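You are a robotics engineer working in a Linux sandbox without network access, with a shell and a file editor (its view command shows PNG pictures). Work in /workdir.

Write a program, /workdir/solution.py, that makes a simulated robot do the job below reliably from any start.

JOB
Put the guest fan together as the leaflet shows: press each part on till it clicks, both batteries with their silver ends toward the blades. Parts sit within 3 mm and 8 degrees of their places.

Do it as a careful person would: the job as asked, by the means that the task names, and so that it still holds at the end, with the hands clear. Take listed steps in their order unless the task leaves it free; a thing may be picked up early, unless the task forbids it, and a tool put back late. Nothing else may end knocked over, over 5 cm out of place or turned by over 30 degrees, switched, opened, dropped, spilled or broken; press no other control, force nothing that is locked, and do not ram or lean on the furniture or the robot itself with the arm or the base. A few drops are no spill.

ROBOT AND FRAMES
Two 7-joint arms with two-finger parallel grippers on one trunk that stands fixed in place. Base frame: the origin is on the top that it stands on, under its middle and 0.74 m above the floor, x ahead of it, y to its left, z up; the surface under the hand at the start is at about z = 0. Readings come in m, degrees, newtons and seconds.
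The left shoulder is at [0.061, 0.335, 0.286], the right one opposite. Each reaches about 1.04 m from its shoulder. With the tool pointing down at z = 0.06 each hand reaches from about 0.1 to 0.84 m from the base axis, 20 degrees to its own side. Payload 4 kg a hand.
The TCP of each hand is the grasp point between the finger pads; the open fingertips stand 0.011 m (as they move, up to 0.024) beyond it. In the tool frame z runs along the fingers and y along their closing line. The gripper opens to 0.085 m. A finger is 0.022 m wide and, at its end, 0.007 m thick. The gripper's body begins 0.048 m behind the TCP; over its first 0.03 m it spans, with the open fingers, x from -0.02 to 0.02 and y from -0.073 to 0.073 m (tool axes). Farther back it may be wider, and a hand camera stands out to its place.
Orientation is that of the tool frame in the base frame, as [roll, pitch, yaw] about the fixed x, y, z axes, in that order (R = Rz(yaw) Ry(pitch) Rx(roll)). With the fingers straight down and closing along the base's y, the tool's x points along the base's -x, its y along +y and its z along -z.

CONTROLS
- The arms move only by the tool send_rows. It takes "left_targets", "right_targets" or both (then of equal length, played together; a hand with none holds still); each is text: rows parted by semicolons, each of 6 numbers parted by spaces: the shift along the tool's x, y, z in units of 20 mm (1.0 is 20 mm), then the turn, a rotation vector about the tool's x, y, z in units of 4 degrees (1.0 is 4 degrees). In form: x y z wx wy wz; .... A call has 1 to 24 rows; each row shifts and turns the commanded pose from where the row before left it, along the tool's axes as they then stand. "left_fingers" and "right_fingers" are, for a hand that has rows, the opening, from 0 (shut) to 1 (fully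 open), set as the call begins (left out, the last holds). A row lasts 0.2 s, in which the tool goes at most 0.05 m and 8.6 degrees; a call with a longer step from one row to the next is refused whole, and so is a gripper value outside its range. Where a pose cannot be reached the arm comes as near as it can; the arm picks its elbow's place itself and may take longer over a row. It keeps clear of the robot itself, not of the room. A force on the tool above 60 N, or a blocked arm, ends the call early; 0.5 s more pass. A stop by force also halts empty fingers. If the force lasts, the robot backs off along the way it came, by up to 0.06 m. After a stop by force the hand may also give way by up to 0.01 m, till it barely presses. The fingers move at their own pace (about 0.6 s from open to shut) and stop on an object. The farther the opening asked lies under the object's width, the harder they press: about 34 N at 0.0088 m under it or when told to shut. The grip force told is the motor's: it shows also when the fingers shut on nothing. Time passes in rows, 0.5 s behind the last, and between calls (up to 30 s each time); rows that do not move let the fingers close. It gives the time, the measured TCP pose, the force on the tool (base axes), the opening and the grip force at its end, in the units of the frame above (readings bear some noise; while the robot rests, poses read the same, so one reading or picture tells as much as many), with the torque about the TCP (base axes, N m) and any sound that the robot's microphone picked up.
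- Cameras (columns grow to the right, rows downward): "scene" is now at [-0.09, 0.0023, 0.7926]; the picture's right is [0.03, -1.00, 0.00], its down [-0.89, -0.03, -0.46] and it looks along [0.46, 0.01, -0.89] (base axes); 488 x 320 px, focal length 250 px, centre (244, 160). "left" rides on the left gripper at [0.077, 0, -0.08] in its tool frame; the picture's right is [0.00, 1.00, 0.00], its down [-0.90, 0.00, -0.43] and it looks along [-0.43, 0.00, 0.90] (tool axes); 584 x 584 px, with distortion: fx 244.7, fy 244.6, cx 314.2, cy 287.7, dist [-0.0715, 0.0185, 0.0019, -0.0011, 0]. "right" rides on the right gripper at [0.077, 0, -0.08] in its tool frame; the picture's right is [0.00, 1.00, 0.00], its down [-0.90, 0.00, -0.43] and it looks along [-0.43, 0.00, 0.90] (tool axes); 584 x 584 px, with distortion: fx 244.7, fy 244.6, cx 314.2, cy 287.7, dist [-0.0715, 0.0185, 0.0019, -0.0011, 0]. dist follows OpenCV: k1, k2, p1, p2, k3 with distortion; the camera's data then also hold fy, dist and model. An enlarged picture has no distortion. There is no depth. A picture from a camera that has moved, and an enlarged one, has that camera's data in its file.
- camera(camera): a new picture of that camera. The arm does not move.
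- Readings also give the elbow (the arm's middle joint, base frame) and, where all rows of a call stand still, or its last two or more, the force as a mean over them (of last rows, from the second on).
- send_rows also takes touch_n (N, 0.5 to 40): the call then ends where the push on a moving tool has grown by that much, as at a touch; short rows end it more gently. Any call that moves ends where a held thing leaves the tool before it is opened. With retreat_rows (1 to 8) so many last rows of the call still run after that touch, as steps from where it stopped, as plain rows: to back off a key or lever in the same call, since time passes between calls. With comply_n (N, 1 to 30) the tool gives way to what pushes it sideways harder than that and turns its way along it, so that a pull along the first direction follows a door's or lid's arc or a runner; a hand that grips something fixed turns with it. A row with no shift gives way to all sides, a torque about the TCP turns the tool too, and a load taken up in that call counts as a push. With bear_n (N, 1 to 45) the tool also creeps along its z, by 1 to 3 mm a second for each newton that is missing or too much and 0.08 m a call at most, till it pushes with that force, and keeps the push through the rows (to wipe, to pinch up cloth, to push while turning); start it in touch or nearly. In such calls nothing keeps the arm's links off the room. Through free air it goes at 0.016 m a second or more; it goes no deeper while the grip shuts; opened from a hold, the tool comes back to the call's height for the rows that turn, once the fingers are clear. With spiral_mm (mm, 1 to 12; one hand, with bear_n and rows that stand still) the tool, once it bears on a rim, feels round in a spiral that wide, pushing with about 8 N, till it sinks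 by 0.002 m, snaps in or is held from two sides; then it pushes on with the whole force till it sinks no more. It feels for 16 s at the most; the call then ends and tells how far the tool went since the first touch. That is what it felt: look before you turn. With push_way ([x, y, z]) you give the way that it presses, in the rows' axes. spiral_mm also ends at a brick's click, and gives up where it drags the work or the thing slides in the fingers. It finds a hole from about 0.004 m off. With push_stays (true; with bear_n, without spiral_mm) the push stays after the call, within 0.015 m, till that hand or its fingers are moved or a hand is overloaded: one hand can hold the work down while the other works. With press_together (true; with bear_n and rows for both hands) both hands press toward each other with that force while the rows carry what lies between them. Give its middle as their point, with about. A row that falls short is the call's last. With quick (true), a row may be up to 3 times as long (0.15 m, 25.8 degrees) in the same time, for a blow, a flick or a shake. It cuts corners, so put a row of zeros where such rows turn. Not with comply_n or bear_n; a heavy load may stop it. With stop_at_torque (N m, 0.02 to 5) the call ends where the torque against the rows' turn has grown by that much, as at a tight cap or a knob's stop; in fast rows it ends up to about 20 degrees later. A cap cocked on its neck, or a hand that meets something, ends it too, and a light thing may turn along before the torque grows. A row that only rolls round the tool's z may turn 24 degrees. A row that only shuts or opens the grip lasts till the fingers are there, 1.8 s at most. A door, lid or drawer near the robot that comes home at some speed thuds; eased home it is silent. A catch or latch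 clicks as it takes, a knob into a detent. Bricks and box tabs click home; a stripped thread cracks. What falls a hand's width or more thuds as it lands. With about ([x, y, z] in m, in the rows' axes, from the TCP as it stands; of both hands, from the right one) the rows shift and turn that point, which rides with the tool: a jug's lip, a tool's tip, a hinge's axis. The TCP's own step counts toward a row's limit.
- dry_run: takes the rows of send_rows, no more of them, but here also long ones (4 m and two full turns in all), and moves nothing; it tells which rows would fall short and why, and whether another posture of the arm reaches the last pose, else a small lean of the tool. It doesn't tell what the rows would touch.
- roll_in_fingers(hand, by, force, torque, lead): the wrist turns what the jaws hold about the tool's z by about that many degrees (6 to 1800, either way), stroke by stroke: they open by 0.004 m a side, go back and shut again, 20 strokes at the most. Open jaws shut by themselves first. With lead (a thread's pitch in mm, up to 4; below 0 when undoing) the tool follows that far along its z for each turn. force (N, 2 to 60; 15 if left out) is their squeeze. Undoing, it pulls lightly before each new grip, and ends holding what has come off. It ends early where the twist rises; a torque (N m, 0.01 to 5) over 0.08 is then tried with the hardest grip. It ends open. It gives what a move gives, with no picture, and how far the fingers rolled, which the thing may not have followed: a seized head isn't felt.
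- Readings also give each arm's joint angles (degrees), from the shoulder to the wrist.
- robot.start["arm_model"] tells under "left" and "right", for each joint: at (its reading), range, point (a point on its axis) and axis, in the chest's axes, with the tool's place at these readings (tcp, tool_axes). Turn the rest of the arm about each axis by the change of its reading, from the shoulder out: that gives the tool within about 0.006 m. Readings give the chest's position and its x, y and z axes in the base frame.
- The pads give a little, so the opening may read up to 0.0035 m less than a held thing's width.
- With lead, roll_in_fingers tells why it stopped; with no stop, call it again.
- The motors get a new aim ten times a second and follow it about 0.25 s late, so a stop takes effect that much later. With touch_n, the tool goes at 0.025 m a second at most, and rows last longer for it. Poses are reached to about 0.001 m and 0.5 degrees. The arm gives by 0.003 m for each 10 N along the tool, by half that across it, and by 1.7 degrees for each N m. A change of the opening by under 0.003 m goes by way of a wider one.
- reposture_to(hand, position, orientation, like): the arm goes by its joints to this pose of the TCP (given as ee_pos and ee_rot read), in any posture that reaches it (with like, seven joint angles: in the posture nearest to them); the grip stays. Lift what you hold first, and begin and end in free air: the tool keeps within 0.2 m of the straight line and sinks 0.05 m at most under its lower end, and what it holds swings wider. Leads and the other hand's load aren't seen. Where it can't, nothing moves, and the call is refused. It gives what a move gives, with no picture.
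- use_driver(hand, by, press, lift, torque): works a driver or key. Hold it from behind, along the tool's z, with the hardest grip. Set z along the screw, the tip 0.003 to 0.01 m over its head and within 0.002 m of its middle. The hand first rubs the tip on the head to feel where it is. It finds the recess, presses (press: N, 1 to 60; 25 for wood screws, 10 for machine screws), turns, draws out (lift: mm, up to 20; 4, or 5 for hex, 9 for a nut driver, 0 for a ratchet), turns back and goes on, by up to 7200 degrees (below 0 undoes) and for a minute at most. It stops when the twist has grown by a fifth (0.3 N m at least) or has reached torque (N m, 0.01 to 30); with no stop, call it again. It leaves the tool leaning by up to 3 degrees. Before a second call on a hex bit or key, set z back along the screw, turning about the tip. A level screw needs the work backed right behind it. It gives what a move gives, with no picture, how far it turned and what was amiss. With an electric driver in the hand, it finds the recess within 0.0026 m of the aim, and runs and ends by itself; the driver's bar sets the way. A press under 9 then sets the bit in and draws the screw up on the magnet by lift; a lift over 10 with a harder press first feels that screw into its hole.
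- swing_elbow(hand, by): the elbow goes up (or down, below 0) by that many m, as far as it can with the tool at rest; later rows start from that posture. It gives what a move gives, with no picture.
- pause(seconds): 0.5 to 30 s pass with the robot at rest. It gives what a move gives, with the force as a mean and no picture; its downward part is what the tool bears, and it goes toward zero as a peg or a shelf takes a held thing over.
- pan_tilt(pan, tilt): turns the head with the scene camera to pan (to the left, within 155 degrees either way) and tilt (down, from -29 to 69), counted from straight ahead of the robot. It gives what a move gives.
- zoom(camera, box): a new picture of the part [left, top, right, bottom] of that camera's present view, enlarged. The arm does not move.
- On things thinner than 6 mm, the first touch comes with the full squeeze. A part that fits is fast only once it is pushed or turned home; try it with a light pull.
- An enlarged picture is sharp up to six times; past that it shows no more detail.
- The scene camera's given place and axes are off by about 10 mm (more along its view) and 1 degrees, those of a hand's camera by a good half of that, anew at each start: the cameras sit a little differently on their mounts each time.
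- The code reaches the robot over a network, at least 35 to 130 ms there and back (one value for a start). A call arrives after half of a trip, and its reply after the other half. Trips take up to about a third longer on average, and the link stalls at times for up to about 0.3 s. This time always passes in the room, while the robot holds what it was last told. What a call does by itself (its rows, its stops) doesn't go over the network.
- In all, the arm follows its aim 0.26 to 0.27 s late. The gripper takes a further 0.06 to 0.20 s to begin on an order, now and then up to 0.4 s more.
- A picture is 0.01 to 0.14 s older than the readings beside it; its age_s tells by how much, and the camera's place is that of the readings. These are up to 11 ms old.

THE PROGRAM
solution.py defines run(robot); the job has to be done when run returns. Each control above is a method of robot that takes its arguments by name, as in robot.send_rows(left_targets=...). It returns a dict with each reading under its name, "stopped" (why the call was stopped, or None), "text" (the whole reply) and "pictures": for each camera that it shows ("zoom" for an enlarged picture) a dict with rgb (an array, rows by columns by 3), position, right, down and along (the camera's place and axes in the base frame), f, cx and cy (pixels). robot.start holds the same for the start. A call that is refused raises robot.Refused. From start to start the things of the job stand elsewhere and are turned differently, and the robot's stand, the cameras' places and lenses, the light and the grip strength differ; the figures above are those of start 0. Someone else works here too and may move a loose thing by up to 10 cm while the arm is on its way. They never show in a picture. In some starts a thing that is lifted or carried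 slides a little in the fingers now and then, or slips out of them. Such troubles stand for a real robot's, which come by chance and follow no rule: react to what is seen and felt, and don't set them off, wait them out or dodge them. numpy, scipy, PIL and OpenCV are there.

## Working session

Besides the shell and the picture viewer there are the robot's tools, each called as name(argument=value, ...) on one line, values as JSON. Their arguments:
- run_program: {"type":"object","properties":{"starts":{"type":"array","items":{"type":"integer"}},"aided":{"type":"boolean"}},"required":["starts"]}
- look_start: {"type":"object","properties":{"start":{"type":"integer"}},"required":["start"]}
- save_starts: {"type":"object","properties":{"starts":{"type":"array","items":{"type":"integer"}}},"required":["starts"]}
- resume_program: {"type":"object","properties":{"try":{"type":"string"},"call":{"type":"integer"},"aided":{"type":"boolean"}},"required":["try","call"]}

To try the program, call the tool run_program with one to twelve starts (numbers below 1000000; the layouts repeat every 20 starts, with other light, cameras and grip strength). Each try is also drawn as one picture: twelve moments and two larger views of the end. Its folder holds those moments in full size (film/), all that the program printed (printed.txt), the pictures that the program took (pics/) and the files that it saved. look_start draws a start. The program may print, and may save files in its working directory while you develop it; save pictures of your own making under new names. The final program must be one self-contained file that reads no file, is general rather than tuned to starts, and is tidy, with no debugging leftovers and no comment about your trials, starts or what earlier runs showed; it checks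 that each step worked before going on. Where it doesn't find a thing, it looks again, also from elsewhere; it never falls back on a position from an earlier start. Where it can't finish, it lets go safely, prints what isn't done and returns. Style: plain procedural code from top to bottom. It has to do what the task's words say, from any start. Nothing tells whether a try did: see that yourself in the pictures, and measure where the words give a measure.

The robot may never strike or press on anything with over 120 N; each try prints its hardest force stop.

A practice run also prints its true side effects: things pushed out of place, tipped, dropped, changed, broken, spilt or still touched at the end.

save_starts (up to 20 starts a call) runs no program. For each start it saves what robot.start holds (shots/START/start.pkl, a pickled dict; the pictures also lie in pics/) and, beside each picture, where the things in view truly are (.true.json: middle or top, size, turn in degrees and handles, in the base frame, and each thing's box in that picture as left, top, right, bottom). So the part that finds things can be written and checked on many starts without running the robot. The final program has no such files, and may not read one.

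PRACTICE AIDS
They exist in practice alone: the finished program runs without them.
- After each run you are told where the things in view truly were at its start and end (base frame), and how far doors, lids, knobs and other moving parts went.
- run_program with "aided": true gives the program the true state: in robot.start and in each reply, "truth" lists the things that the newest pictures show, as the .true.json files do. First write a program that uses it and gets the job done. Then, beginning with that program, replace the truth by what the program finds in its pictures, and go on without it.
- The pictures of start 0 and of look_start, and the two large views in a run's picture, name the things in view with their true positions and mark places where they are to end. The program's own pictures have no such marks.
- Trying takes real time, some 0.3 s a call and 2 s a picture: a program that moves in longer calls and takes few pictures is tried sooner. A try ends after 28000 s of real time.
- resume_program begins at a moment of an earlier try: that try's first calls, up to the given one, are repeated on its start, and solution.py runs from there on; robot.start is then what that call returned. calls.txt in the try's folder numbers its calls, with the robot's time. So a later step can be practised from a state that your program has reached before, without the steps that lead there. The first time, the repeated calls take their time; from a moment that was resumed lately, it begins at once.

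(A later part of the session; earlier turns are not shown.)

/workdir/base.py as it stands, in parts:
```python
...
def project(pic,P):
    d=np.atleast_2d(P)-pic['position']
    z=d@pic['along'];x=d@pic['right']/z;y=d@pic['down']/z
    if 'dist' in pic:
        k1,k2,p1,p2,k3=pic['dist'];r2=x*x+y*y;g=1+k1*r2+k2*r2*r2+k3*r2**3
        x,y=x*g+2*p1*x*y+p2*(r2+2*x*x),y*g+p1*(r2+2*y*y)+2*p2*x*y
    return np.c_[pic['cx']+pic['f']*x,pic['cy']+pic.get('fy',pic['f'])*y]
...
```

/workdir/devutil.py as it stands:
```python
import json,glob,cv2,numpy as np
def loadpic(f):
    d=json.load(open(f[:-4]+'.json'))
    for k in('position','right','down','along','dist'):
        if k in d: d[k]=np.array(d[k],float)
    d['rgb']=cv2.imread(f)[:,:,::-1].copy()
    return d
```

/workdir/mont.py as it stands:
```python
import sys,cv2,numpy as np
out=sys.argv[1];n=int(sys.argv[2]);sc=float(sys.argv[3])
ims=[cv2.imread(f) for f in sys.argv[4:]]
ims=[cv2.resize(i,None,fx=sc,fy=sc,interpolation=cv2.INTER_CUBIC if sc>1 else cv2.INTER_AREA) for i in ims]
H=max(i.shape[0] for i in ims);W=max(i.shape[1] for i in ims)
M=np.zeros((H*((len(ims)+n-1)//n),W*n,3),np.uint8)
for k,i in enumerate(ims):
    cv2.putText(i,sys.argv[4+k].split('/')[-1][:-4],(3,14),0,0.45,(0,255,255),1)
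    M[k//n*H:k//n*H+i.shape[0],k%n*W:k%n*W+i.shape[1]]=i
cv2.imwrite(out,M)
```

```bash
cd /workdir; cat runs/005_start0/printed.txt;  python3 mont.py m.png 4 0.7 $(ls runs/005_start0/pics/*zoom.png | tail -8)
```

```text
park 3.0 [0.3588, -0.3511, 0.3019] [179.8, -0.4, 90.0] [14.4, -0.7, 19.1, 108.3, -0.2, 72.2, 94.7] [0.7, -0.6, 0.2] 0.0849 None
target [ 0.318  -0.0434  0.23  ] -90 0
 moved 6.3 [0.3178, -0.0439, 0.229] [179.8, -0.3, 90.1] [57.7, 23.7, 3.2, 91.1, -1.1, 65.3, -144.4] [0.0, 0.9, -0.3] 0.0852 None
target [ 0.318  -0.0434  0.11  ] -90 0
 moved 7.6 [0.3185, -0.0422, 0.1106] [-179.7, 0.1, 90.1] [56.9, 32.8, 3.0, 101.4, -2.7, 45.9, -142.5] [-0.6, 0.5, -1.3] 0.0852 None
target [ 0.2513 -0.0049  0.11  ] -150 0
 moved 9.9 [0.2507, -0.0054, 0.1099] [179.6, -0.2, 29.9] [51.1, 27.0, -12.5, 114.4, 9.3, 39.1, -99.4] [0.1, 0.8, -0.2] 0.0852 None
target [0.2513 0.0721 0.11  ] -210 0
 moved 12.3 [0.2507, 0.0707, 0.1099] [179.8, 0.0, -30.4] [28.9, 23.9, -31.3, 124.9, 20.6, 36.0, -44.5] [-0.2, -0.2, 0.3] 0.0852 None
target [0.318  0.1106 0.11  ] -270 0
 moved 14.7 [0.3195, 0.1106, 0.1093] [179.9, 0.1, -89.7] [5.1, 30.9, -47.8, 121.4, 34.4, 42.2, 14.3] [0.6, 0.2, 0.5] 0.0852 None
target [0.318  0.0718 0.1303] -270 -20
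 moved 16.1 [0.3173, 0.0737, 0.1301] [179.7, 20.1, -89.9] [27.9, 39.1, -40.9, 101.8, 34.1, 71.3, 5.7] [0.3, 0.1, 0.4] 0.0852 None
target [0.318  0.1436 0.087 ] -270 20
 moved 18.2 [0.3174, 0.143, 0.0878] [-179.7, -20.1, -90.5] [-22.3, 34.7, -54.1, 136.2, 36.7, 15.7, 31.3] [0.2, 0.3, 0.2] 0.0852 None
at 19.5 [0.3417, 0.1403, 0.0601] [179.8, 0.0, -89.8] [6.0, 35.6, -38.3, 124.3, 40.8, 33.3, 15.3] [0.4, -0.6, -1.1] 0.0852 None
 corr 20.3 [0.3401, 0.1407, 0.0603] [180.0, 0.0, -89.9] [6.2, 35.3, -38.1, 124.7, 41.0, 32.9, 15.0] [0.8, 0.8, 0.0] 0.0852 None
 corr 21.2 [0.3395, 0.1395, 0.0593] [180.0, 0.0, -89.8] [6.6, 35.5, -37.9, 124.7, 41.1, 32.8, 14.6] [0.8, -0.1, 0.3] 0.0852 None
 corr 22.0 [0.3402, 0.1404, 0.0604] [-180.0, 0.0, -90.4] [6.1, 35.4, -38.2, 124.7, 41.1, 33.1, 15.4] [0.8, -0.1, 0.2] 0.0852 None
 corr 22.8 [0.3393, 0.1396, 0.0592] [-180.0, 0.0, -89.8] [6.6, 35.5, -37.9, 124.8, 41.1, 32.8, 14.6] [-0.1, 0.1, 0.1] 0.0852 None
 dx0.3 23.6 [0.3394, 0.1395, 0.0594] [-180.0, 0.0, -89.8] [6.6, 35.5, -37.9, 124.8, 41.1, 32.8, 14.6] [0.5, -0.4, 0.2] 0.0852 None
 dx0.3 24.4 [0.3403, 0.1385, 0.0594] [-180.0, 0.0, -89.8] [6.7, 35.6, -37.9, 124.5, 41.0, 33.0, 14.7] [-0.3, -0.8, 0.3] 0.0852 None
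 dx0.3 25.2 [0.3394, 0.1383, 0.0591] [-180.0, 0.0, -89.8] [6.8, 35.5, -37.8, 124.7, 41.1, 32.8, 14.5] [-0.3, -0.3, 0.1] 0.0852 None
 dx0.3 26.1 [0.3395, 0.1383, 0.0591] [-180.0, 0.0, -89.8] [6.8, 35.5, -37.9, 124.7, 41.1, 32.8, 14.5] [0.8, 0.9, 0.3] 0.0852 None
 dx0.3 26.9 [0.3392, 0.1373, 0.059] [-180.0, 0.0, -89.8] [6.9, 35.6, -37.8, 124.5, 41.0, 32.9, 14.4] [-0.3, 0.5, -0.4] 0.0852 None
 dx-0.3 27.7 [0.3402, 0.1385, 0.0591] [-180.0, 0.0, -89.8] [6.7, 35.6, -37.9, 124.5, 41.1, 32.9, 14.7] [-0.1, -0.1, -0.8] 0.0852 None
 dx-0.3 28.5 [0.3401, 0.1385, 0.059] [-180.0, 0.0, -89.8] [6.7, 35.6, -37.9, 124.5, 41.1, 32.9, 14.7] [-0.3, 0.0, 0.6] 0.0852 None
 dx-0.3 29.3 [0.3401, 0.1385, 0.0591] [-180.0, 0.0, -89.8] [6.7, 35.6, -37.9, 124.5, 41.1, 32.9, 14.7] [-1.1, 0.2, -0.4] 0.0852 None
 dx-0.3 30.1 [0.3392, 0.1385, 0.0591] [-180.0, 0.0, -89.8] [6.8, 35.5, -37.8, 124.7, 41.1, 32.8, 14.5] [0.0, 0.1, -0.2] 0.0852 None
 dx-0.3 30.9 [0.3395, 0.1396, 0.0591] [-180.0, 0.0, -89.8] [6.6, 35.5, -37.8, 124.8, 41.1, 32.7, 14.6] [0.2, -0.1, 0.3] 0.0852 None
 dx-0.3 31.7 [0.3395, 0.1396, 0.0592] [-180.0, 0.0, -89.8] [6.6, 35.5, -37.8, 124.8, 41.1, 32.7, 14.6] [-0.5, -0.8, 0.2] 0.0852 None
 dx-0.3 32.5 [0.3395, 0.1396, 0.0591] [-180.0, 0.0, -89.8] [6.6, 35.5, -37.8, 124.8, 41.1, 32.7, 14.6] [-0.1, -0.5, -0.6] 0.0852 None
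 dx-0.3 33.4 [0.3395, 0.1405, 0.0589] [-180.0, 0.0, -89.8] [6.5, 35.4, -37.8, 124.9, 41.1, 32.7, 14.7] [-0.6, 0.1, 0.0] 0.0852 None
 dy0.3 34.2 [0.3396, 0.1404, 0.059] [-180.0, 0.0, -89.8] [6.5, 35.4, -37.8, 124.9, 41.1, 32.7, 14.7] [-0.1, 0.0, 0.4] 0.0852 None
 dy0.3 35.0 [0.3396, 0.1405, 0.0589] [-180.0, 0.0, -89.8] [6.5, 35.4, -37.8, 124.9, 41.1, 32.7, 14.7] [0.1, 0.2, -0.3] 0.0852 None
 dy0.3 35.8 [0.3396, 0.1405, 0.0589] [-180.0, 0.0, -89.8] [6.5, 35.4, -37.8, 124.9, 41.1, 32.7, 14.7] [0.9, 0.6, 0.1] 0.0852 None
 dy-0.3 36.6 [0.3396, 0.1405, 0.0589] [-180.0, 0.0, -89.8] [6.5, 35.4, -37.8, 124.9, 41.1, 32.7, 14.7] [0.3, 0.0, -0.4] 0.0852 None
 dy-0.3 37.4 [0.3396, 0.1405, 0.0589] [-180.0, 0.0, -89.8] [6.5, 35.4, -37.8, 124.9, 41.1, 32.7, 14.7] [-0.9, -0.3, 0.7] 0.0852 None
 dy-0.3 38.2 [0.3406, 0.1405, 0.0592] [-180.0, 0.0, -89.8] [6.4, 35.5, -37.8, 124.7, 41.1, 32.8, 14.9] [-0.3, -0.5, 0.5] 0.0852 None
 dy-0.3 39.0 [0.3405, 0.1405, 0.0592] [-180.0, 0.0, -89.8] [6.4, 35.5, -37.8, 124.7, 41.1, 32.8, 14.9] [0.5, 0.6, -0.6] 0.0852 None
 dy-0.3 39.9 [0.3405, 0.1405, 0.0592] [-180.0, 0.0, -89.8] [6.4, 35.5, -37.8, 124.7, 41.1, 32.8, 14.9] [0.2, 0.0, -0.4] 0.0852 None
above 42.3 [0.3395, 0.1404, 0.0349] [-179.9, 0.1, -90.3] [10.0, 38.2, -33.2, 125.9, 45.5, 28.4, 11.3] [0.6, 0.2, -0.2] 0.0 None
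touch 0.00 44.5 [0.3402, 0.1398, 0.0238] [180.0, 0.1, -90.3] [11.6, 39.5, -31.0, 126.0, 47.3, 26.6, 9.7] [0.0, 0.8, 1.1] 0.0 stopped in row 8 (left hand): the force on the tool changed by as much as was asked; the commanded pose now lies on the row's line, as far along as the tool got
t: 44.5
left_ee_pos: [0.3402, 0.1398, 0.0238]
left_ee_rot: [180.0, 0.1, -90.3]
left_wrist_force: [0.0, 0.8, 1.1]
left_torque: [0.0, 0.02, 0.01]
left_gripper_width: 0.0
left_finger_force: 25.7
left_joint angles: [11.6, 39.5, -31.0, 126.0, 47.3, 26.6, 9.7]
left_elbow: [0.3235, 0.2826, 0.6116]
right_ee_pos: [0.3589, -0.3505, 0.3015]
right_ee_rot: [179.8, -0.2, 90.2]
right_wrist_force: [-0.2, 0.5, 0.4]
right_torque: [-0.03, 0.01, -0.03]
right_gripper_width: 0.0849
right_finger_force: 0.0
right_joint angles: [14.5, -0.7, 18.9, 108.3, 0.0, 72.2, 94.5]
right_elbow: [0.0569, -0.3367, 0.7042]
left joints allow a turn about the tool's z of: [190.0, -300.0]
chest position: [0.0001, -0.0, 0.2859]
chest axes: [[1.0, 0.0, 0.0], [0.0, 1.0, 0.0], [0.0, 0.0, 1.0]]
head pan, tilt: [1.9, 62.9]
stopped in row 8 (left hand): the force on the tool changed by as much as was asked; the commanded pose now lies on the row's line, as far along as the tool got
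pause 46.0 [0.3404, 0.1397, 0.0238] [-179.9, 0.1, -90.3] [11.6, 39.5, -31.0, 126.0, 47.3, 26.6, 9.7] [-0.3, 0.5, -0.5] 0.0 None
1mm more 47.5 [0.3402, 0.1397, 0.0238] [-179.8, 0.0, -90.3] [11.8, 39.4, -30.8, 126.1, 47.5, 26.4, 9.4] [2.1, 0.0, 2.0] 0.0 None
1mm more 48.9 [0.3402, 0.1396, 0.0238] [-179.9, 0.0, -90.3] [11.7, 39.5, -30.9, 126.1, 47.4, 26.5, 9.6] [-0.9, 0.7, 5.6] 0.0 None
10mm up 50.1 [0.3394, 0.1398, 0.0316] [-179.9, 0.1, -90.3] [10.7, 38.5, -32.4, 125.9, 46.0, 27.8, 10.7] [0.0, -0.4, 0.2] 0.0 None
above 52.6 [0.3405, 0.1398, 0.0345] [-179.9, 0.1, -89.8] [10.2, 38.2, -32.9, 125.7, 45.2, 28.4, 11.1] [-0.2, -0.8, -0.3] 0.0149 None
touch 0.17 54.7 [0.3403, 0.14, 0.0242] [180.0, 0.1, -89.8] [11.7, 39.4, -30.8, 126.0, 47.0, 26.5, 9.5] [-0.4, -0.3, 1.0] 0.0149 stopped in row 7 (left hand): the force on the tool changed by as much as was asked; the commanded pose now lies on the row's line, as far along as the tool got
pause 56.3 [0.3403, 0.14, 0.0242] [-179.9, 0.1, -89.8] [11.7, 39.4, -30.8, 126.1, 47.0, 26.5, 9.5] [0.1, -0.3, -0.1] 0.0149 None
1mm more 57.7 [0.3403, 0.14, 0.0242] [-179.9, 0.0, -89.8] [11.7, 39.4, -30.8, 126.1, 47.0, 26.5, 9.5] [-0.4, 0.7, 2.7] 0.0149 None
1mm more 59.1 [0.3404, 0.14, 0.0241] [-179.9, 0.0, -89.8] [11.7, 39.4, -30.8, 126.1, 47.0, 26.5, 9.5] [0.0, -0.4, 5.4] 0.015 None
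10mm up 60.3 [0.34, 0.1396, 0.0335] [-179.9, 0.1, -89.8] [10.5, 38.3, -32.6, 125.8, 45.4, 28.1, 10.9] [-0.5, 0.5, -0.3] 0.0147 None
above 62.8 [0.341, 0.1398, 0.034] [-179.9, 0.1, -89.8] [10.3, 38.3, -32.8, 125.6, 45.2, 28.4, 11.2] [-1.0, 0.1, 0.2] 0.0261 None
touch 0.30 64.8 [0.3404, 0.1406, 0.0237] [180.0, 0.1, -89.8] [11.7, 39.4, -30.7, 126.1, 47.0, 26.4, 9.6] [-0.5, 0.0, 1.3] 0.0261 stopped in row 7 (left hand): the force on the tool changed by as much as was asked; the commanded pose now lies on the row's line, as far along as the tool got
pause 66.4 [0.3395, 0.1404, 0.0239] [-179.9, 0.1, -89.8] [11.9, 39.3, -30.5, 126.3, 47.1, 26.2, 9.4] [-0.1, 0.5, -0.4] 0.0261 None
1mm more 67.8 [0.3396, 0.1403, 0.0238] [180.0, 0.1, -89.8] [12.0, 39.3, -30.6, 126.2, 47.0, 26.3, 9.4] [0.3, 1.1, 3.7] 0.0261 None
1mm more 69.2 [0.3396, 0.1403, 0.0238] [-179.9, 0.1, -89.8] [11.9, 39.3, -30.6, 126.2, 47.0, 26.2, 9.5] [0.2, 0.4, 5.7] 0.0261 None
10mm up 70.4 [0.3394, 0.1406, 0.0321] [-179.9, 0.1, -89.8] [10.8, 38.3, -32.1, 126.0, 45.6, 27.7, 10.7] [0.3, -0.3, -0.6] 0.0261 None
above 73.0 [0.3402, 0.1408, 0.0347] [180.0, -0.4, -90.3] [9.7, 38.1, -33.0, 126.0, 45.2, 27.8, 12.0] [-0.2, -0.9, -0.7] 0.0382 None
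touch 0.45 75.1 [0.3407, 0.1394, 0.0229] [180.0, -0.4, -90.3] [11.6, 39.5, -30.6, 126.2, 47.1, 25.8, 10.2] [0.2, -0.1, 0.9] 0.0382 stopped in row 8 (left hand): the force on the tool changed by as much as was asked; the commanded pose now lies on the row's line, as far along as the tool got
pause 76.7 [0.3408, 0.1394, 0.0229] [180.0, -0.4, -90.3] [11.6, 39.5, -30.6, 126.2, 47.1, 25.8, 10.2] [0.5, 0.7, -0.2] 0.0382 None
1mm more 78.1 [0.3408, 0.1394, 0.0229] [180.0, -0.4, -90.3] [11.6, 39.5, -30.6, 126.2, 47.1, 25.8, 10.1] [-0.1, 0.3, 2.3] 0.0382 None
1mm more 79.5 [0.3408, 0.1394, 0.0229] [180.0, -0.4, -90.3] [11.6, 39.5, -30.6, 126.2, 47.1, 25.8, 10.1] [-0.5, -0.5, 3.2] 0.0382 None
10mm up 80.8 [0.3414, 0.1395, 0.0318] [180.0, -0.4, -90.3] [10.2, 38.5, -32.4, 125.9, 45.5, 27.4, 11.7] [0.3, -0.1, 0.3] 0.0382 None
above 83.3 [0.3402, 0.1406, 0.0347] [180.0, 0.1, -89.8] [10.3, 38.1, -32.7, 125.7, 44.8, 28.3, 11.5] [0.8, -0.9, 0.8] 0.0507 None
touch 0.60 85.6 [0.3386, 0.1395, 0.0208] [180.0, 0.1, -89.8] [12.7, 39.6, -29.7, 126.3, 47.2, 25.6, 9.1] [-0.2, 0.8, 0.8] 0.0507 stopped in row 9 (left hand): the force on the tool changed by as much as was asked; the commanded pose now lies on the row's line, as far along as the tool got
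pause 87.2 [0.3389, 0.1396, 0.0208] [180.0, 0.1, -89.8] [12.7, 39.6, -29.7, 126.3, 47.2, 25.6, 9.1] [-0.4, -0.5, 0.9] 0.0507 None
1mm more 88.6 [0.34, 0.14, 0.0208] [-180.0, 0.0, -89.9] [12.5, 39.7, -29.8, 126.3, 47.3, 25.6, 9.3] [-1.1, -0.2, 2.9] 0.0513 None
1mm more 90.0 [0.34, 0.1399, 0.0207] [-180.0, 0.1, -89.9] [12.5, 39.7, -29.8, 126.2, 47.2, 25.6, 9.3] [0.1, -0.1, 1.9] 0.0513 None
10mm up 91.3 [0.3396, 0.1395, 0.0291] [179.9, 0.1, -89.8] [11.3, 38.8, -31.6, 125.8, 45.5, 27.4, 10.8] [1.5, 0.3, 0.7] 0.0509 None
{'stopped': None, 'text': 'every row is in reach', 'every row is in reach': '', 'pictures': {}}
{'stopped': None, 'text': 'left hand would fall short: row 1, 2 (row 1: joint 4 at its end (1 is at the shoulder); short by 0.247 m and 0.0 degrees; no clear posture reaches the last pose from here; it does with the tool turned by [-11.0, 11.0, 0.0] degrees about the base axes)', 'left hand would fall short': 'row 1, 2 (row 1: joint 4 at its end (1 is at the shoulder); short by 0.247 m and 0.0 degrees; no clear posture reaches the last pose from here; it does with the tool turned by [-11.0, 11.0, 0.0] degrees about the base axes)', 'pictures': {}}
```

View /workdir/m.png

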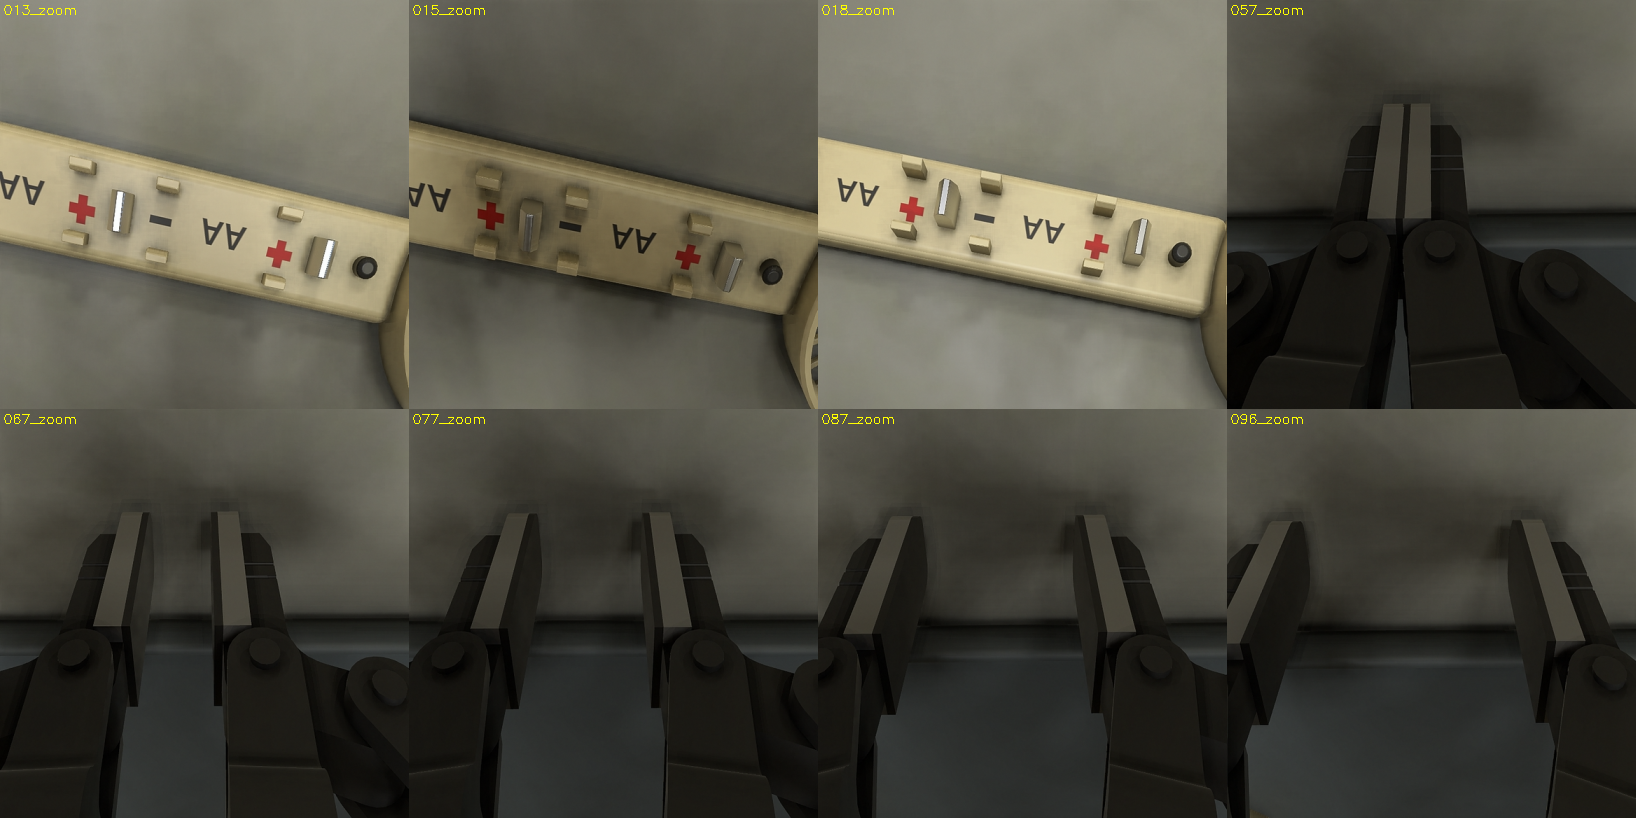

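```bash
cd /workdir; cat >> devutil.py <<'E'
from scipy.optimize import least_squares
from scipy.spatial.transform import Rotation as Rot
from base import project
def corr(p,x):
    R=np.c_[p['right'],p['down'],p['along']]
    q=dict(p);q['position']=p['position']+R@x[:3];R2=R@Rot.from_rotvec(x[3:6]).as_matrix()
    q['right'],q['down'],q['along']=R2.T
    return q
def ortho(p,c,z,half,res,yaw=0):
    n=int(2*half/res) if np.isscalar(half) else None
    hx,hy=(half,half) if np.isscalar(half) else half
    a=np.arange(-hx,hx+res/2,res);b=np.arange(hy,-hy-res/2,-res)
    A,B=np.meshgrid(a,b);cs,sn=np.cos(np.radians(yaw)),np.sin(np.radians(yaw))
    P=np.c_[c[0]+A.ravel()*cs-B.ravel()*sn,c[1]+A.ravel()*sn+B.ravel()*cs,np.full(A.size,z)]
    uv=project(p,P).astype(np.float32).reshape(A.shape+(2,))
    return cv2.remap(p['rgb'],uv[...,0],uv[...,1],cv2.INTER_CUBIC)
def tri(pics,uvs):
    A=np.zeros((3,3));b=np.zeros(3)
    for p,(u,v) in zip(pics,uvs):
        d=p['along']+p['right']*(u-p['cx'])/p['f']+p['down']*(v-p['cy'])/p['f'];d/=np.linalg.norm(d)
        M=np.eye(3)-np.outer(d,d);A+=M;b+=M@p['position']
    return np.linalg.solve(A,b)
E
cat > ba2.py <<'E'
from devutil import *
import pickle
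a=np.radians(-12);u=np.array([np.cos(a),np.sin(a),0]);c=np.array([0.274,0.043,0.01])
X0=np.array([c+u*0.016,c+u*0.073])
C={}
for h,fs in(('right',sorted(glob.glob('runs/004_start0/pics/*zoom.png'))),('left',sorted(glob.glob('runs/005_start0/pics/*zoom.png'))[:7])):
  pics=[loadpic(f) for f in fs];obs=[]
  for p in pics:
    im=p['rgb'].astype(float)+1
    red=np.log(im[...,0]/im[...,1])
    m=(red>0.55).astype(np.uint8)
    n,l,st,ce=cv2.connectedComponentsWithStats(m)
    o=np.argsort(-st[1:,4])[:2]+1
    pr=project(p,X0);q=ce[o]
    if np.linalg.norm(pr-q)>np.linalg.norm(pr-q[::-1]): q=q[::-1]
    obs.append(q)
  def res(x): return np.concatenate([(project(corr(p,x),x[6:12].reshape(2,3))-o).ravel() for p,o in zip(pics,obs)])
  s=least_squares(res,np.r_[np.zeros(6),X0.ravel()],x_scale=1e-3)
  print(h,(s.x[:3]*1e3).round(2),np.degrees(s.x[3:6]).round(2),(s.x[6:12]*1e3).round(2),s.fun.std())
  C[h]=s.x[:6]
pickle.dump(C,open('cal0.pkl','wb'))
E
python3 ba2.py
cat > geo1.py <<'E'
from devutil import *
import pickle
C=pickle.load(open('cal0.pkl','rb'))
P1=np.array([.29026,.04099]);P2=np.array([.34604,.02939]);u=(P2-P1)/np.linalg.norm(P2-P1);yaw=np.degrees(np.arctan2(u[1],u[0]));print(yaw,np.linalg.norm(P2-P1))
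ims=[]
for f,h in(('runs/004_start0/pics/010_zoom.png','right'),('runs/004_start0/pics/039_zoom.png','right'),('runs/004_start0/pics/025_zoom.png','right'),('runs/005_start0/pics/015_zoom.png','left'),('runs/005_start0/pics/018_zoom.png','left'),('runs/003_start0/pics/013_zoom.png','right')):
    p=corr(loadpic(f),C[h])
    o=ortho(p,P1+u*0.035,0.0128,(0.08,0.022),0.0001,yaw)[:,:,::-1].copy()
    for x in range(-45,116,5):
        cv2.line(o,(450+x*10,0),(450+x*10,12),(0,255,255),1);cv2.putText(o,str(x),(440+x*10,26),0,0.4,(0,255,255))
    for y in range(-20,21,5): cv2.line(o,(0,220+y*10),(15,220+y*10),(0,255,255),1)
    ims.append(o)
cv2.imwrite('m.png',np.vstack(ims[:4]))
E
python3 geo1.py
```

```text
right [-3.87 -3.79  4.68] [ 0.08  0.31 -0.16] [290.26  40.99  12.87 346.04  29.39  12.72] 0.3508034848777482
left [ 5.76 -4.15  3.98] [ 0.33 -0.12  1.01] [290.32  41.13  12.1  345.93  28.82  12.03] 0.5912542500468942
-11.747778100549205 0.05697340081125577
```

View /workdir/m.png

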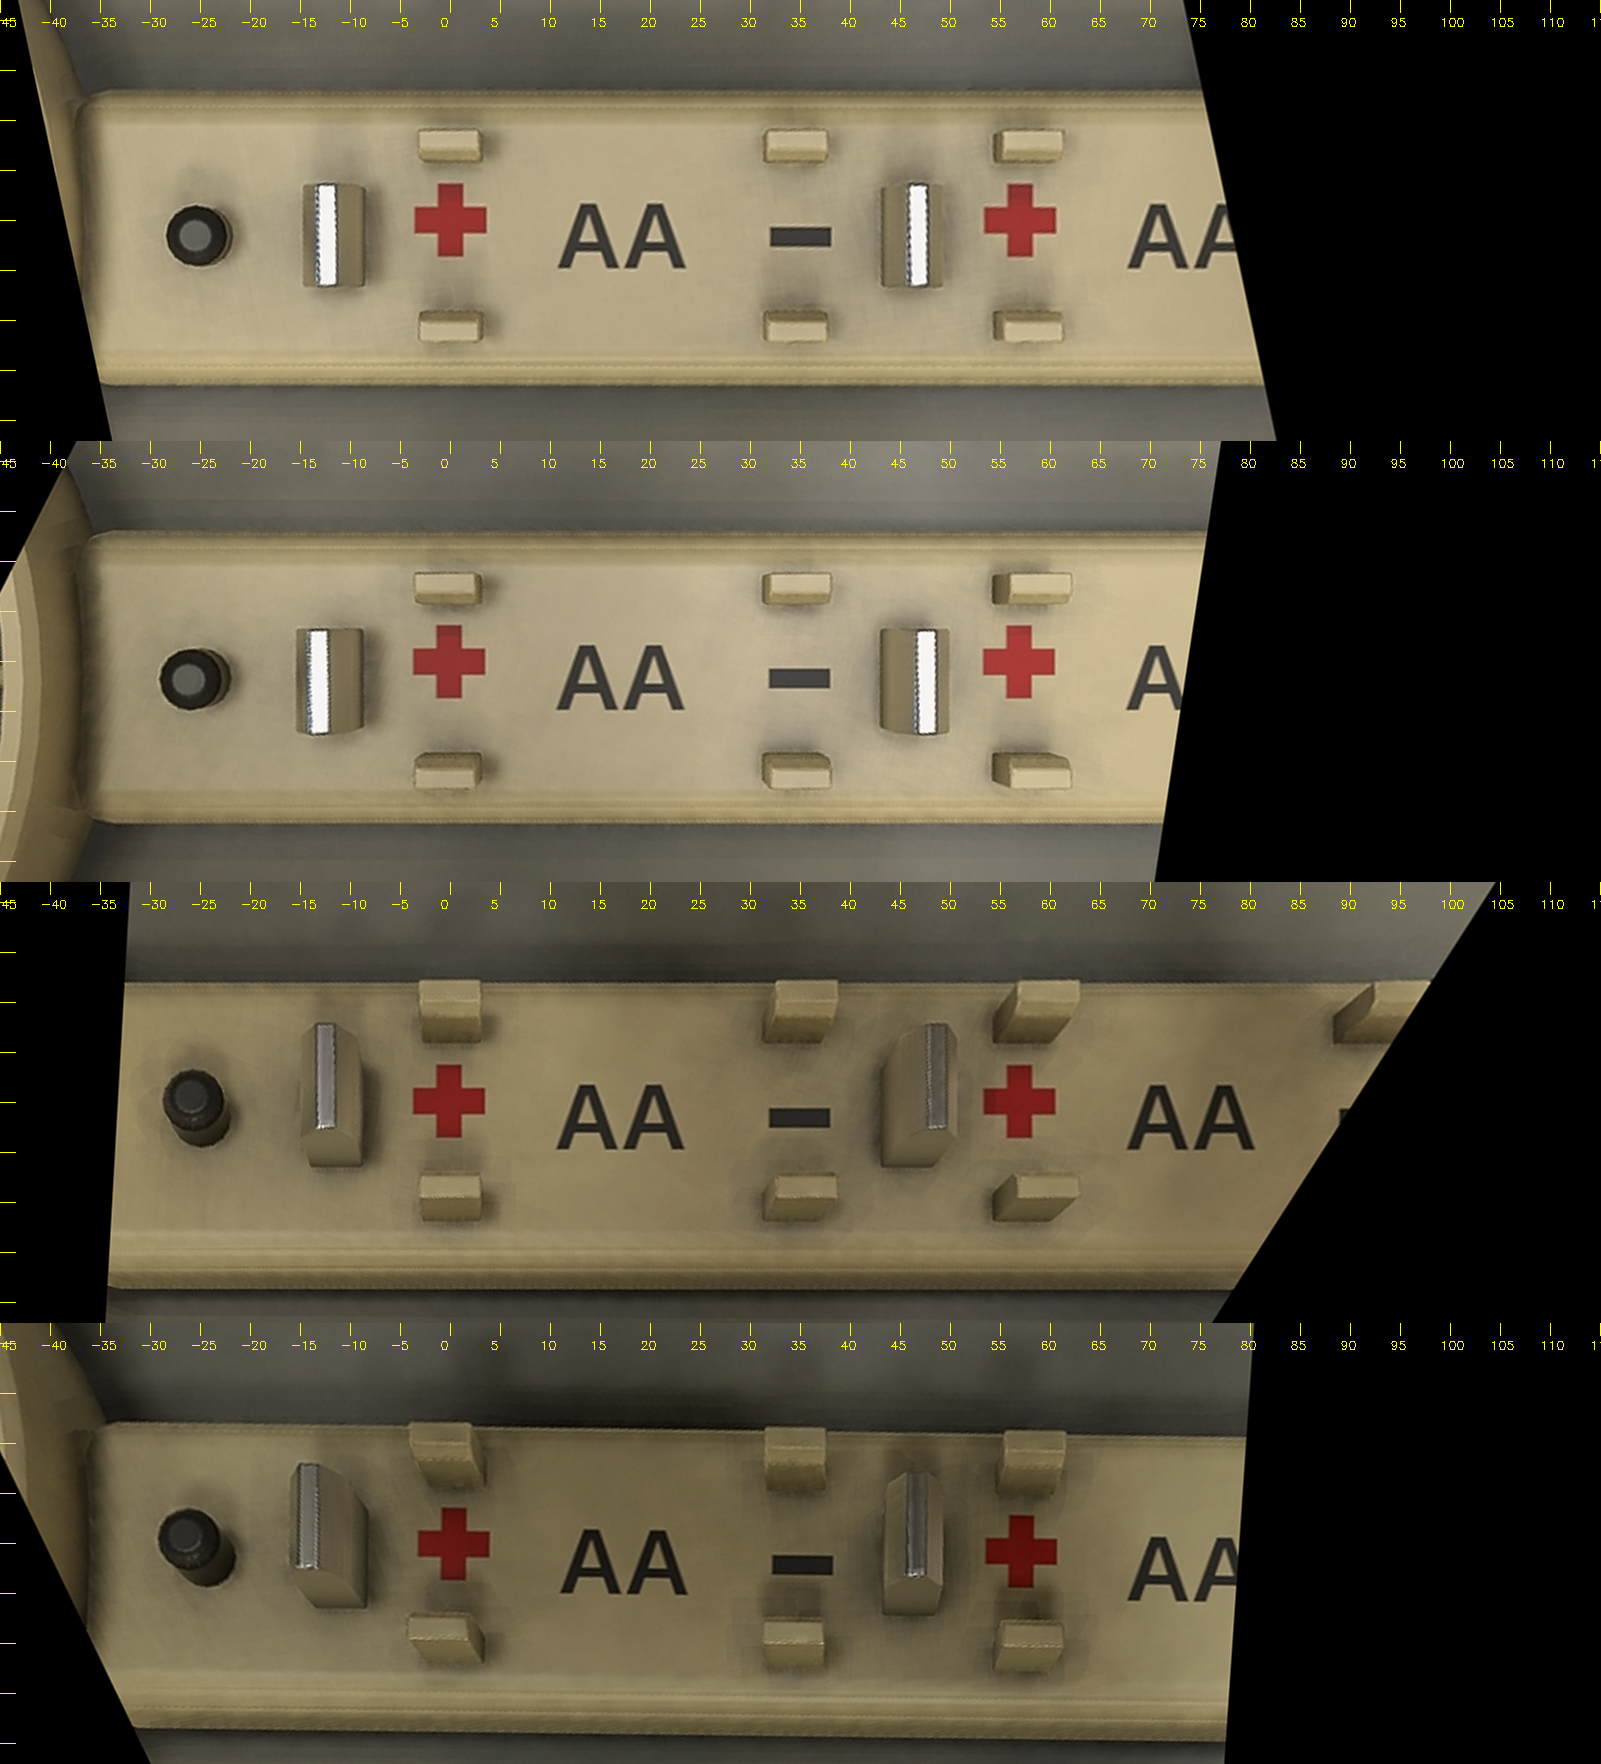

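```bash
cd /workdir; cat > ba3.py <<'E'
from devutil import *
import pickle
X0=np.array([[.29026,.04099,.0128],[.34604,.02939,.0128]])
C=pickle.load(open('cal0.pkl','rb'))
D=[]
for h,fs in((0,sorted(glob.glob('runs/004_start0/pics/*zoom.png'))+['runs/003_start0/pics/%03d_zoom.png'%i for i in(8,13)]),(1,sorted(glob.glob('runs/005_start0/pics/*zoom.png'))[:7])):
  for f in fs:
    p=loadpic(f)
    im=p['rgb'].astype(float)+1
    red=np.log(im[...,0]/im[...,1])
    m=(red>0.55).astype(np.uint8)
    n,l,st,ce=cv2.connectedComponentsWithStats(m)
    pr=project(corr(p,C[['right','left'][h]]),X0)
    for k in(0,1):
        for j in range(1,n):
            if st[j,4]>300 and np.linalg.norm(ce[j]-pr[k])<10: D.append((h,p,k,ce[j],f))
def res(x): return np.concatenate([(project(corr(p,x[6*h:6*h+6]),x[12+3*k:15+3*k])[0]-o)/p['f']*180 for h,p,k,o,f in D])
s=least_squares(res,np.r_[C['right'],C['left'],X0.ravel()],x_scale=1e-3)
sd=np.sqrt(np.diag(np.linalg.inv(s.jac.T@s.jac)))*s.fun.std()
print((s.x*1e3).round(2).reshape(-1,6),(sd*1e3).round(2).reshape(-1,6),s.fun.std())
for d,r in zip(D,s.fun.reshape(-1,2)): print(d[4][-28:],d[2],r.round(2),d[1]['age_s'])
pickle.dump({'right':s.x[:6],'left':s.x[6:12],'X':s.x[12:].reshape(2,3)},open('cal0.pkl','wb'))
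E
python3 ba3.py
```

```text
[[ -4.02  -3.98   4.72   0.81   5.5   -2.16]
 [  5.55  -3.63   3.34   7.23   3.74   7.28]
 [290.22  40.93  12.57 346.08  29.27  12.37]] [[0.23 0.24 0.21 1.2  1.36 1.03]
 [0.27 0.27 0.34 1.3  1.55 1.77]
 [0.05 0.05 0.17 0.05 0.05 0.17]] 0.15499347845083364
004_start0/pics/006_zoom.png 0 [-0.15 -0.06] 0.032
004_start0/pics/006_zoom.png 1 [-0.14 -0.01] 0.032
004_start0/pics/010_zoom.png 0 [-0.05 -0.04] 0.029
004_start0/pics/010_zoom.png 1 [-0.06  0.01] 0.029
004_start0/pics/015_zoom.png 0 [0.19 0.07] 0.041
004_start0/pics/015_zoom.png 1 [0.19 0.04] 0.041
004_start0/pics/020_zoom.png 0 [0.15 0.07] 0.02
004_start0/pics/020_zoom.png 1 [0.17 0.03] 0.02
004_start0/pics/025_zoom.png 0 [-0.12 -0.17] 0.042
004_start0/pics/025_zoom.png 1 [-0.1 -0.2] 0.042
004_start0/pics/029_zoom.png 0 [-0.01  0.11] 0.02
004_start0/pics/029_zoom.png 1 [-0.05  0.21] 0.02
004_start0/pics/034_zoom.png 0 [ 0.11 -0.04] 0.022
004_start0/pics/034_zoom.png 1 [ 0. -0.] 0.022
004_start0/pics/039_zoom.png 0 [0.22 0.11] 0.03
004_start0/pics/039_zoom.png 1 [0.2  0.13] 0.03
003_start0/pics/008_zoom.png 0 [-0.32 -0.12] 0.018
003_start0/pics/013_zoom.png 1 [-0.24 -0.11] 0.038
005_start0/pics/004_zoom.png 0 [-0.03  0.01] 0.04
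005_start0/pics/004_zoom.png 1 [-0.03 -0.  ] 0.04
005_start0/pics/006_zoom.png 0 [ 0.1  -0.04] 0.045
005_start0/pics/006_zoom.png 1 [ 0.13 -0.01] 0.045
005_start0/pics/008_zoom.png 0 [-0.27 -0.3 ] 0.028
005_start0/pics/008_zoom.png 1 [-0.24 -0.39] 0.028
005_start0/pics/011_zoom.png 0 [0.03 0.01] 0.035
005_start0/pics/011_zoom.png 1 [0.1  0.04] 0.035
005_start0/pics/013_zoom.png 0 [-0.2  0.1] 0.031
005_start0/pics/013_zoom.png 1 [-0.24  0.07] 0.031
005_start0/pics/015_zoom.png 0 [0.19 0.32] 0.022
005_start0/pics/015_zoom.png 1 [0.36 0.26] 0.022
005_start0/pics/018_zoom.png 0 [ 0.04 -0.06] 0.02
005_start0/pics/018_zoom.png 1 [0.04 0.  ] 0.02
```

```bash
cd /workdir; cat > geo2.py <<'E'
from devutil import *
import pickle,sys
from scipy.ndimage import map_coordinates,gaussian_filter
C=pickle.load(open('cal0.pkl','rb'))
def L(i,h): return corr(loadpic('runs/003_start0/pics/%03d_zoom.png'%i),C[h])
def circ(x,t): return np.c_[x[0]+x[3]*np.cos(t),x[1]+x[3]*np.sin(t),np.full(len(t),x[2])]
def fit(pics,x,win=(6,4,3,2),free=(0,1,2,3),arcs=None):
    x=np.array(x,float)*1e-3;free=list(free)
    for w in win:
        E=[]
        for k,p in enumerate(pics):
            t=np.radians(np.arange(0,360,3.)) if arcs is None or arcs[k] is None else np.radians(np.arange(*arcs[k],3.))
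            g=gaussian_filter(np.log(p['rgb'].astype(float)+10),(0.8,0.8,0))
            a=project(p,circ(x,t));b=project(p,circ(x,t+0.01));n=(b-a)[:,::-1]*[1,-1];n/=np.linalg.norm(n,axis=1)[:,None]
            s=np.arange(-w-1,w+1.01,0.25);Q=a[:,None]+n[:,None]*s[None,:,None]
            V=np.stack([map_coordinates(g[...,c],[Q[...,1],Q[...,0]],order=1,mode='nearest') for c in range(3)],-1)
            G=np.linalg.norm(V[:,8:]-V[:,:-8],axis=2);j=G.argmax(1)
            ok=(a>3).all(1)&(a<580).all(1)
            E.append((p,t[ok],(a+n*s[4:-4][j][:,None])[ok],n[ok],np.minimum(G.max(1),0.2)[ok]/0.2))
        def res(y):
            z=x.copy();z[free]=y
            return np.concatenate([((project(p,circ(z,t))-q)*n).sum(1)*wt for p,t,q,n,wt in E])
        s=least_squares(res,x[free],loss='cauchy',f_scale=0.7,x_scale=1e-3);x[free]=s.x
    return x*1e3,np.median(abs(s.fun))
def draw(pics,xs,out,sc=1.5):
    ims=[]
    for p in pics:
        im=cv2.resize(p['rgb'][:,:,::-1],None,fx=sc,fy=sc,interpolation=cv2.INTER_CUBIC)
        im=(255*(im/255.)**0.7).astype(np.uint8)
        for x in xs:
            for q in project(p,circ(np.array(x)*1e-3,np.radians(np.arange(0,360,6.)))):
                cv2.circle(im,tuple(np.round((q+.5)*sc-.5).astype(int)),1,(255,0,255),-1)
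        ims.append(im)
    return np.hstack(ims)
if __name__=='__main__':
  rows=[]
  for name,pics,xs in [
   ('body',[L(3,'right'),L(6,'right')],[(203,58,26,49),(203,58,26,51),(203,58,10,15),(203,58,10,12.5),(203,58,3,12.5)]),
   ('motor',[L(37,'left'),L(39,'left')],[(200,162,20,11.5),(200,162,30,0.8)]),
   ('rotor',[L(41,'left'),L(44,'left')],[(301,343,22,10),(301,343,27,1.5)]),
   ]:
    rows.append(draw(pics,xs,None))
  cv2.imwrite('m.png',np.vstack(rows))
E
python3 geo2.py
```

```text
(no output)
```

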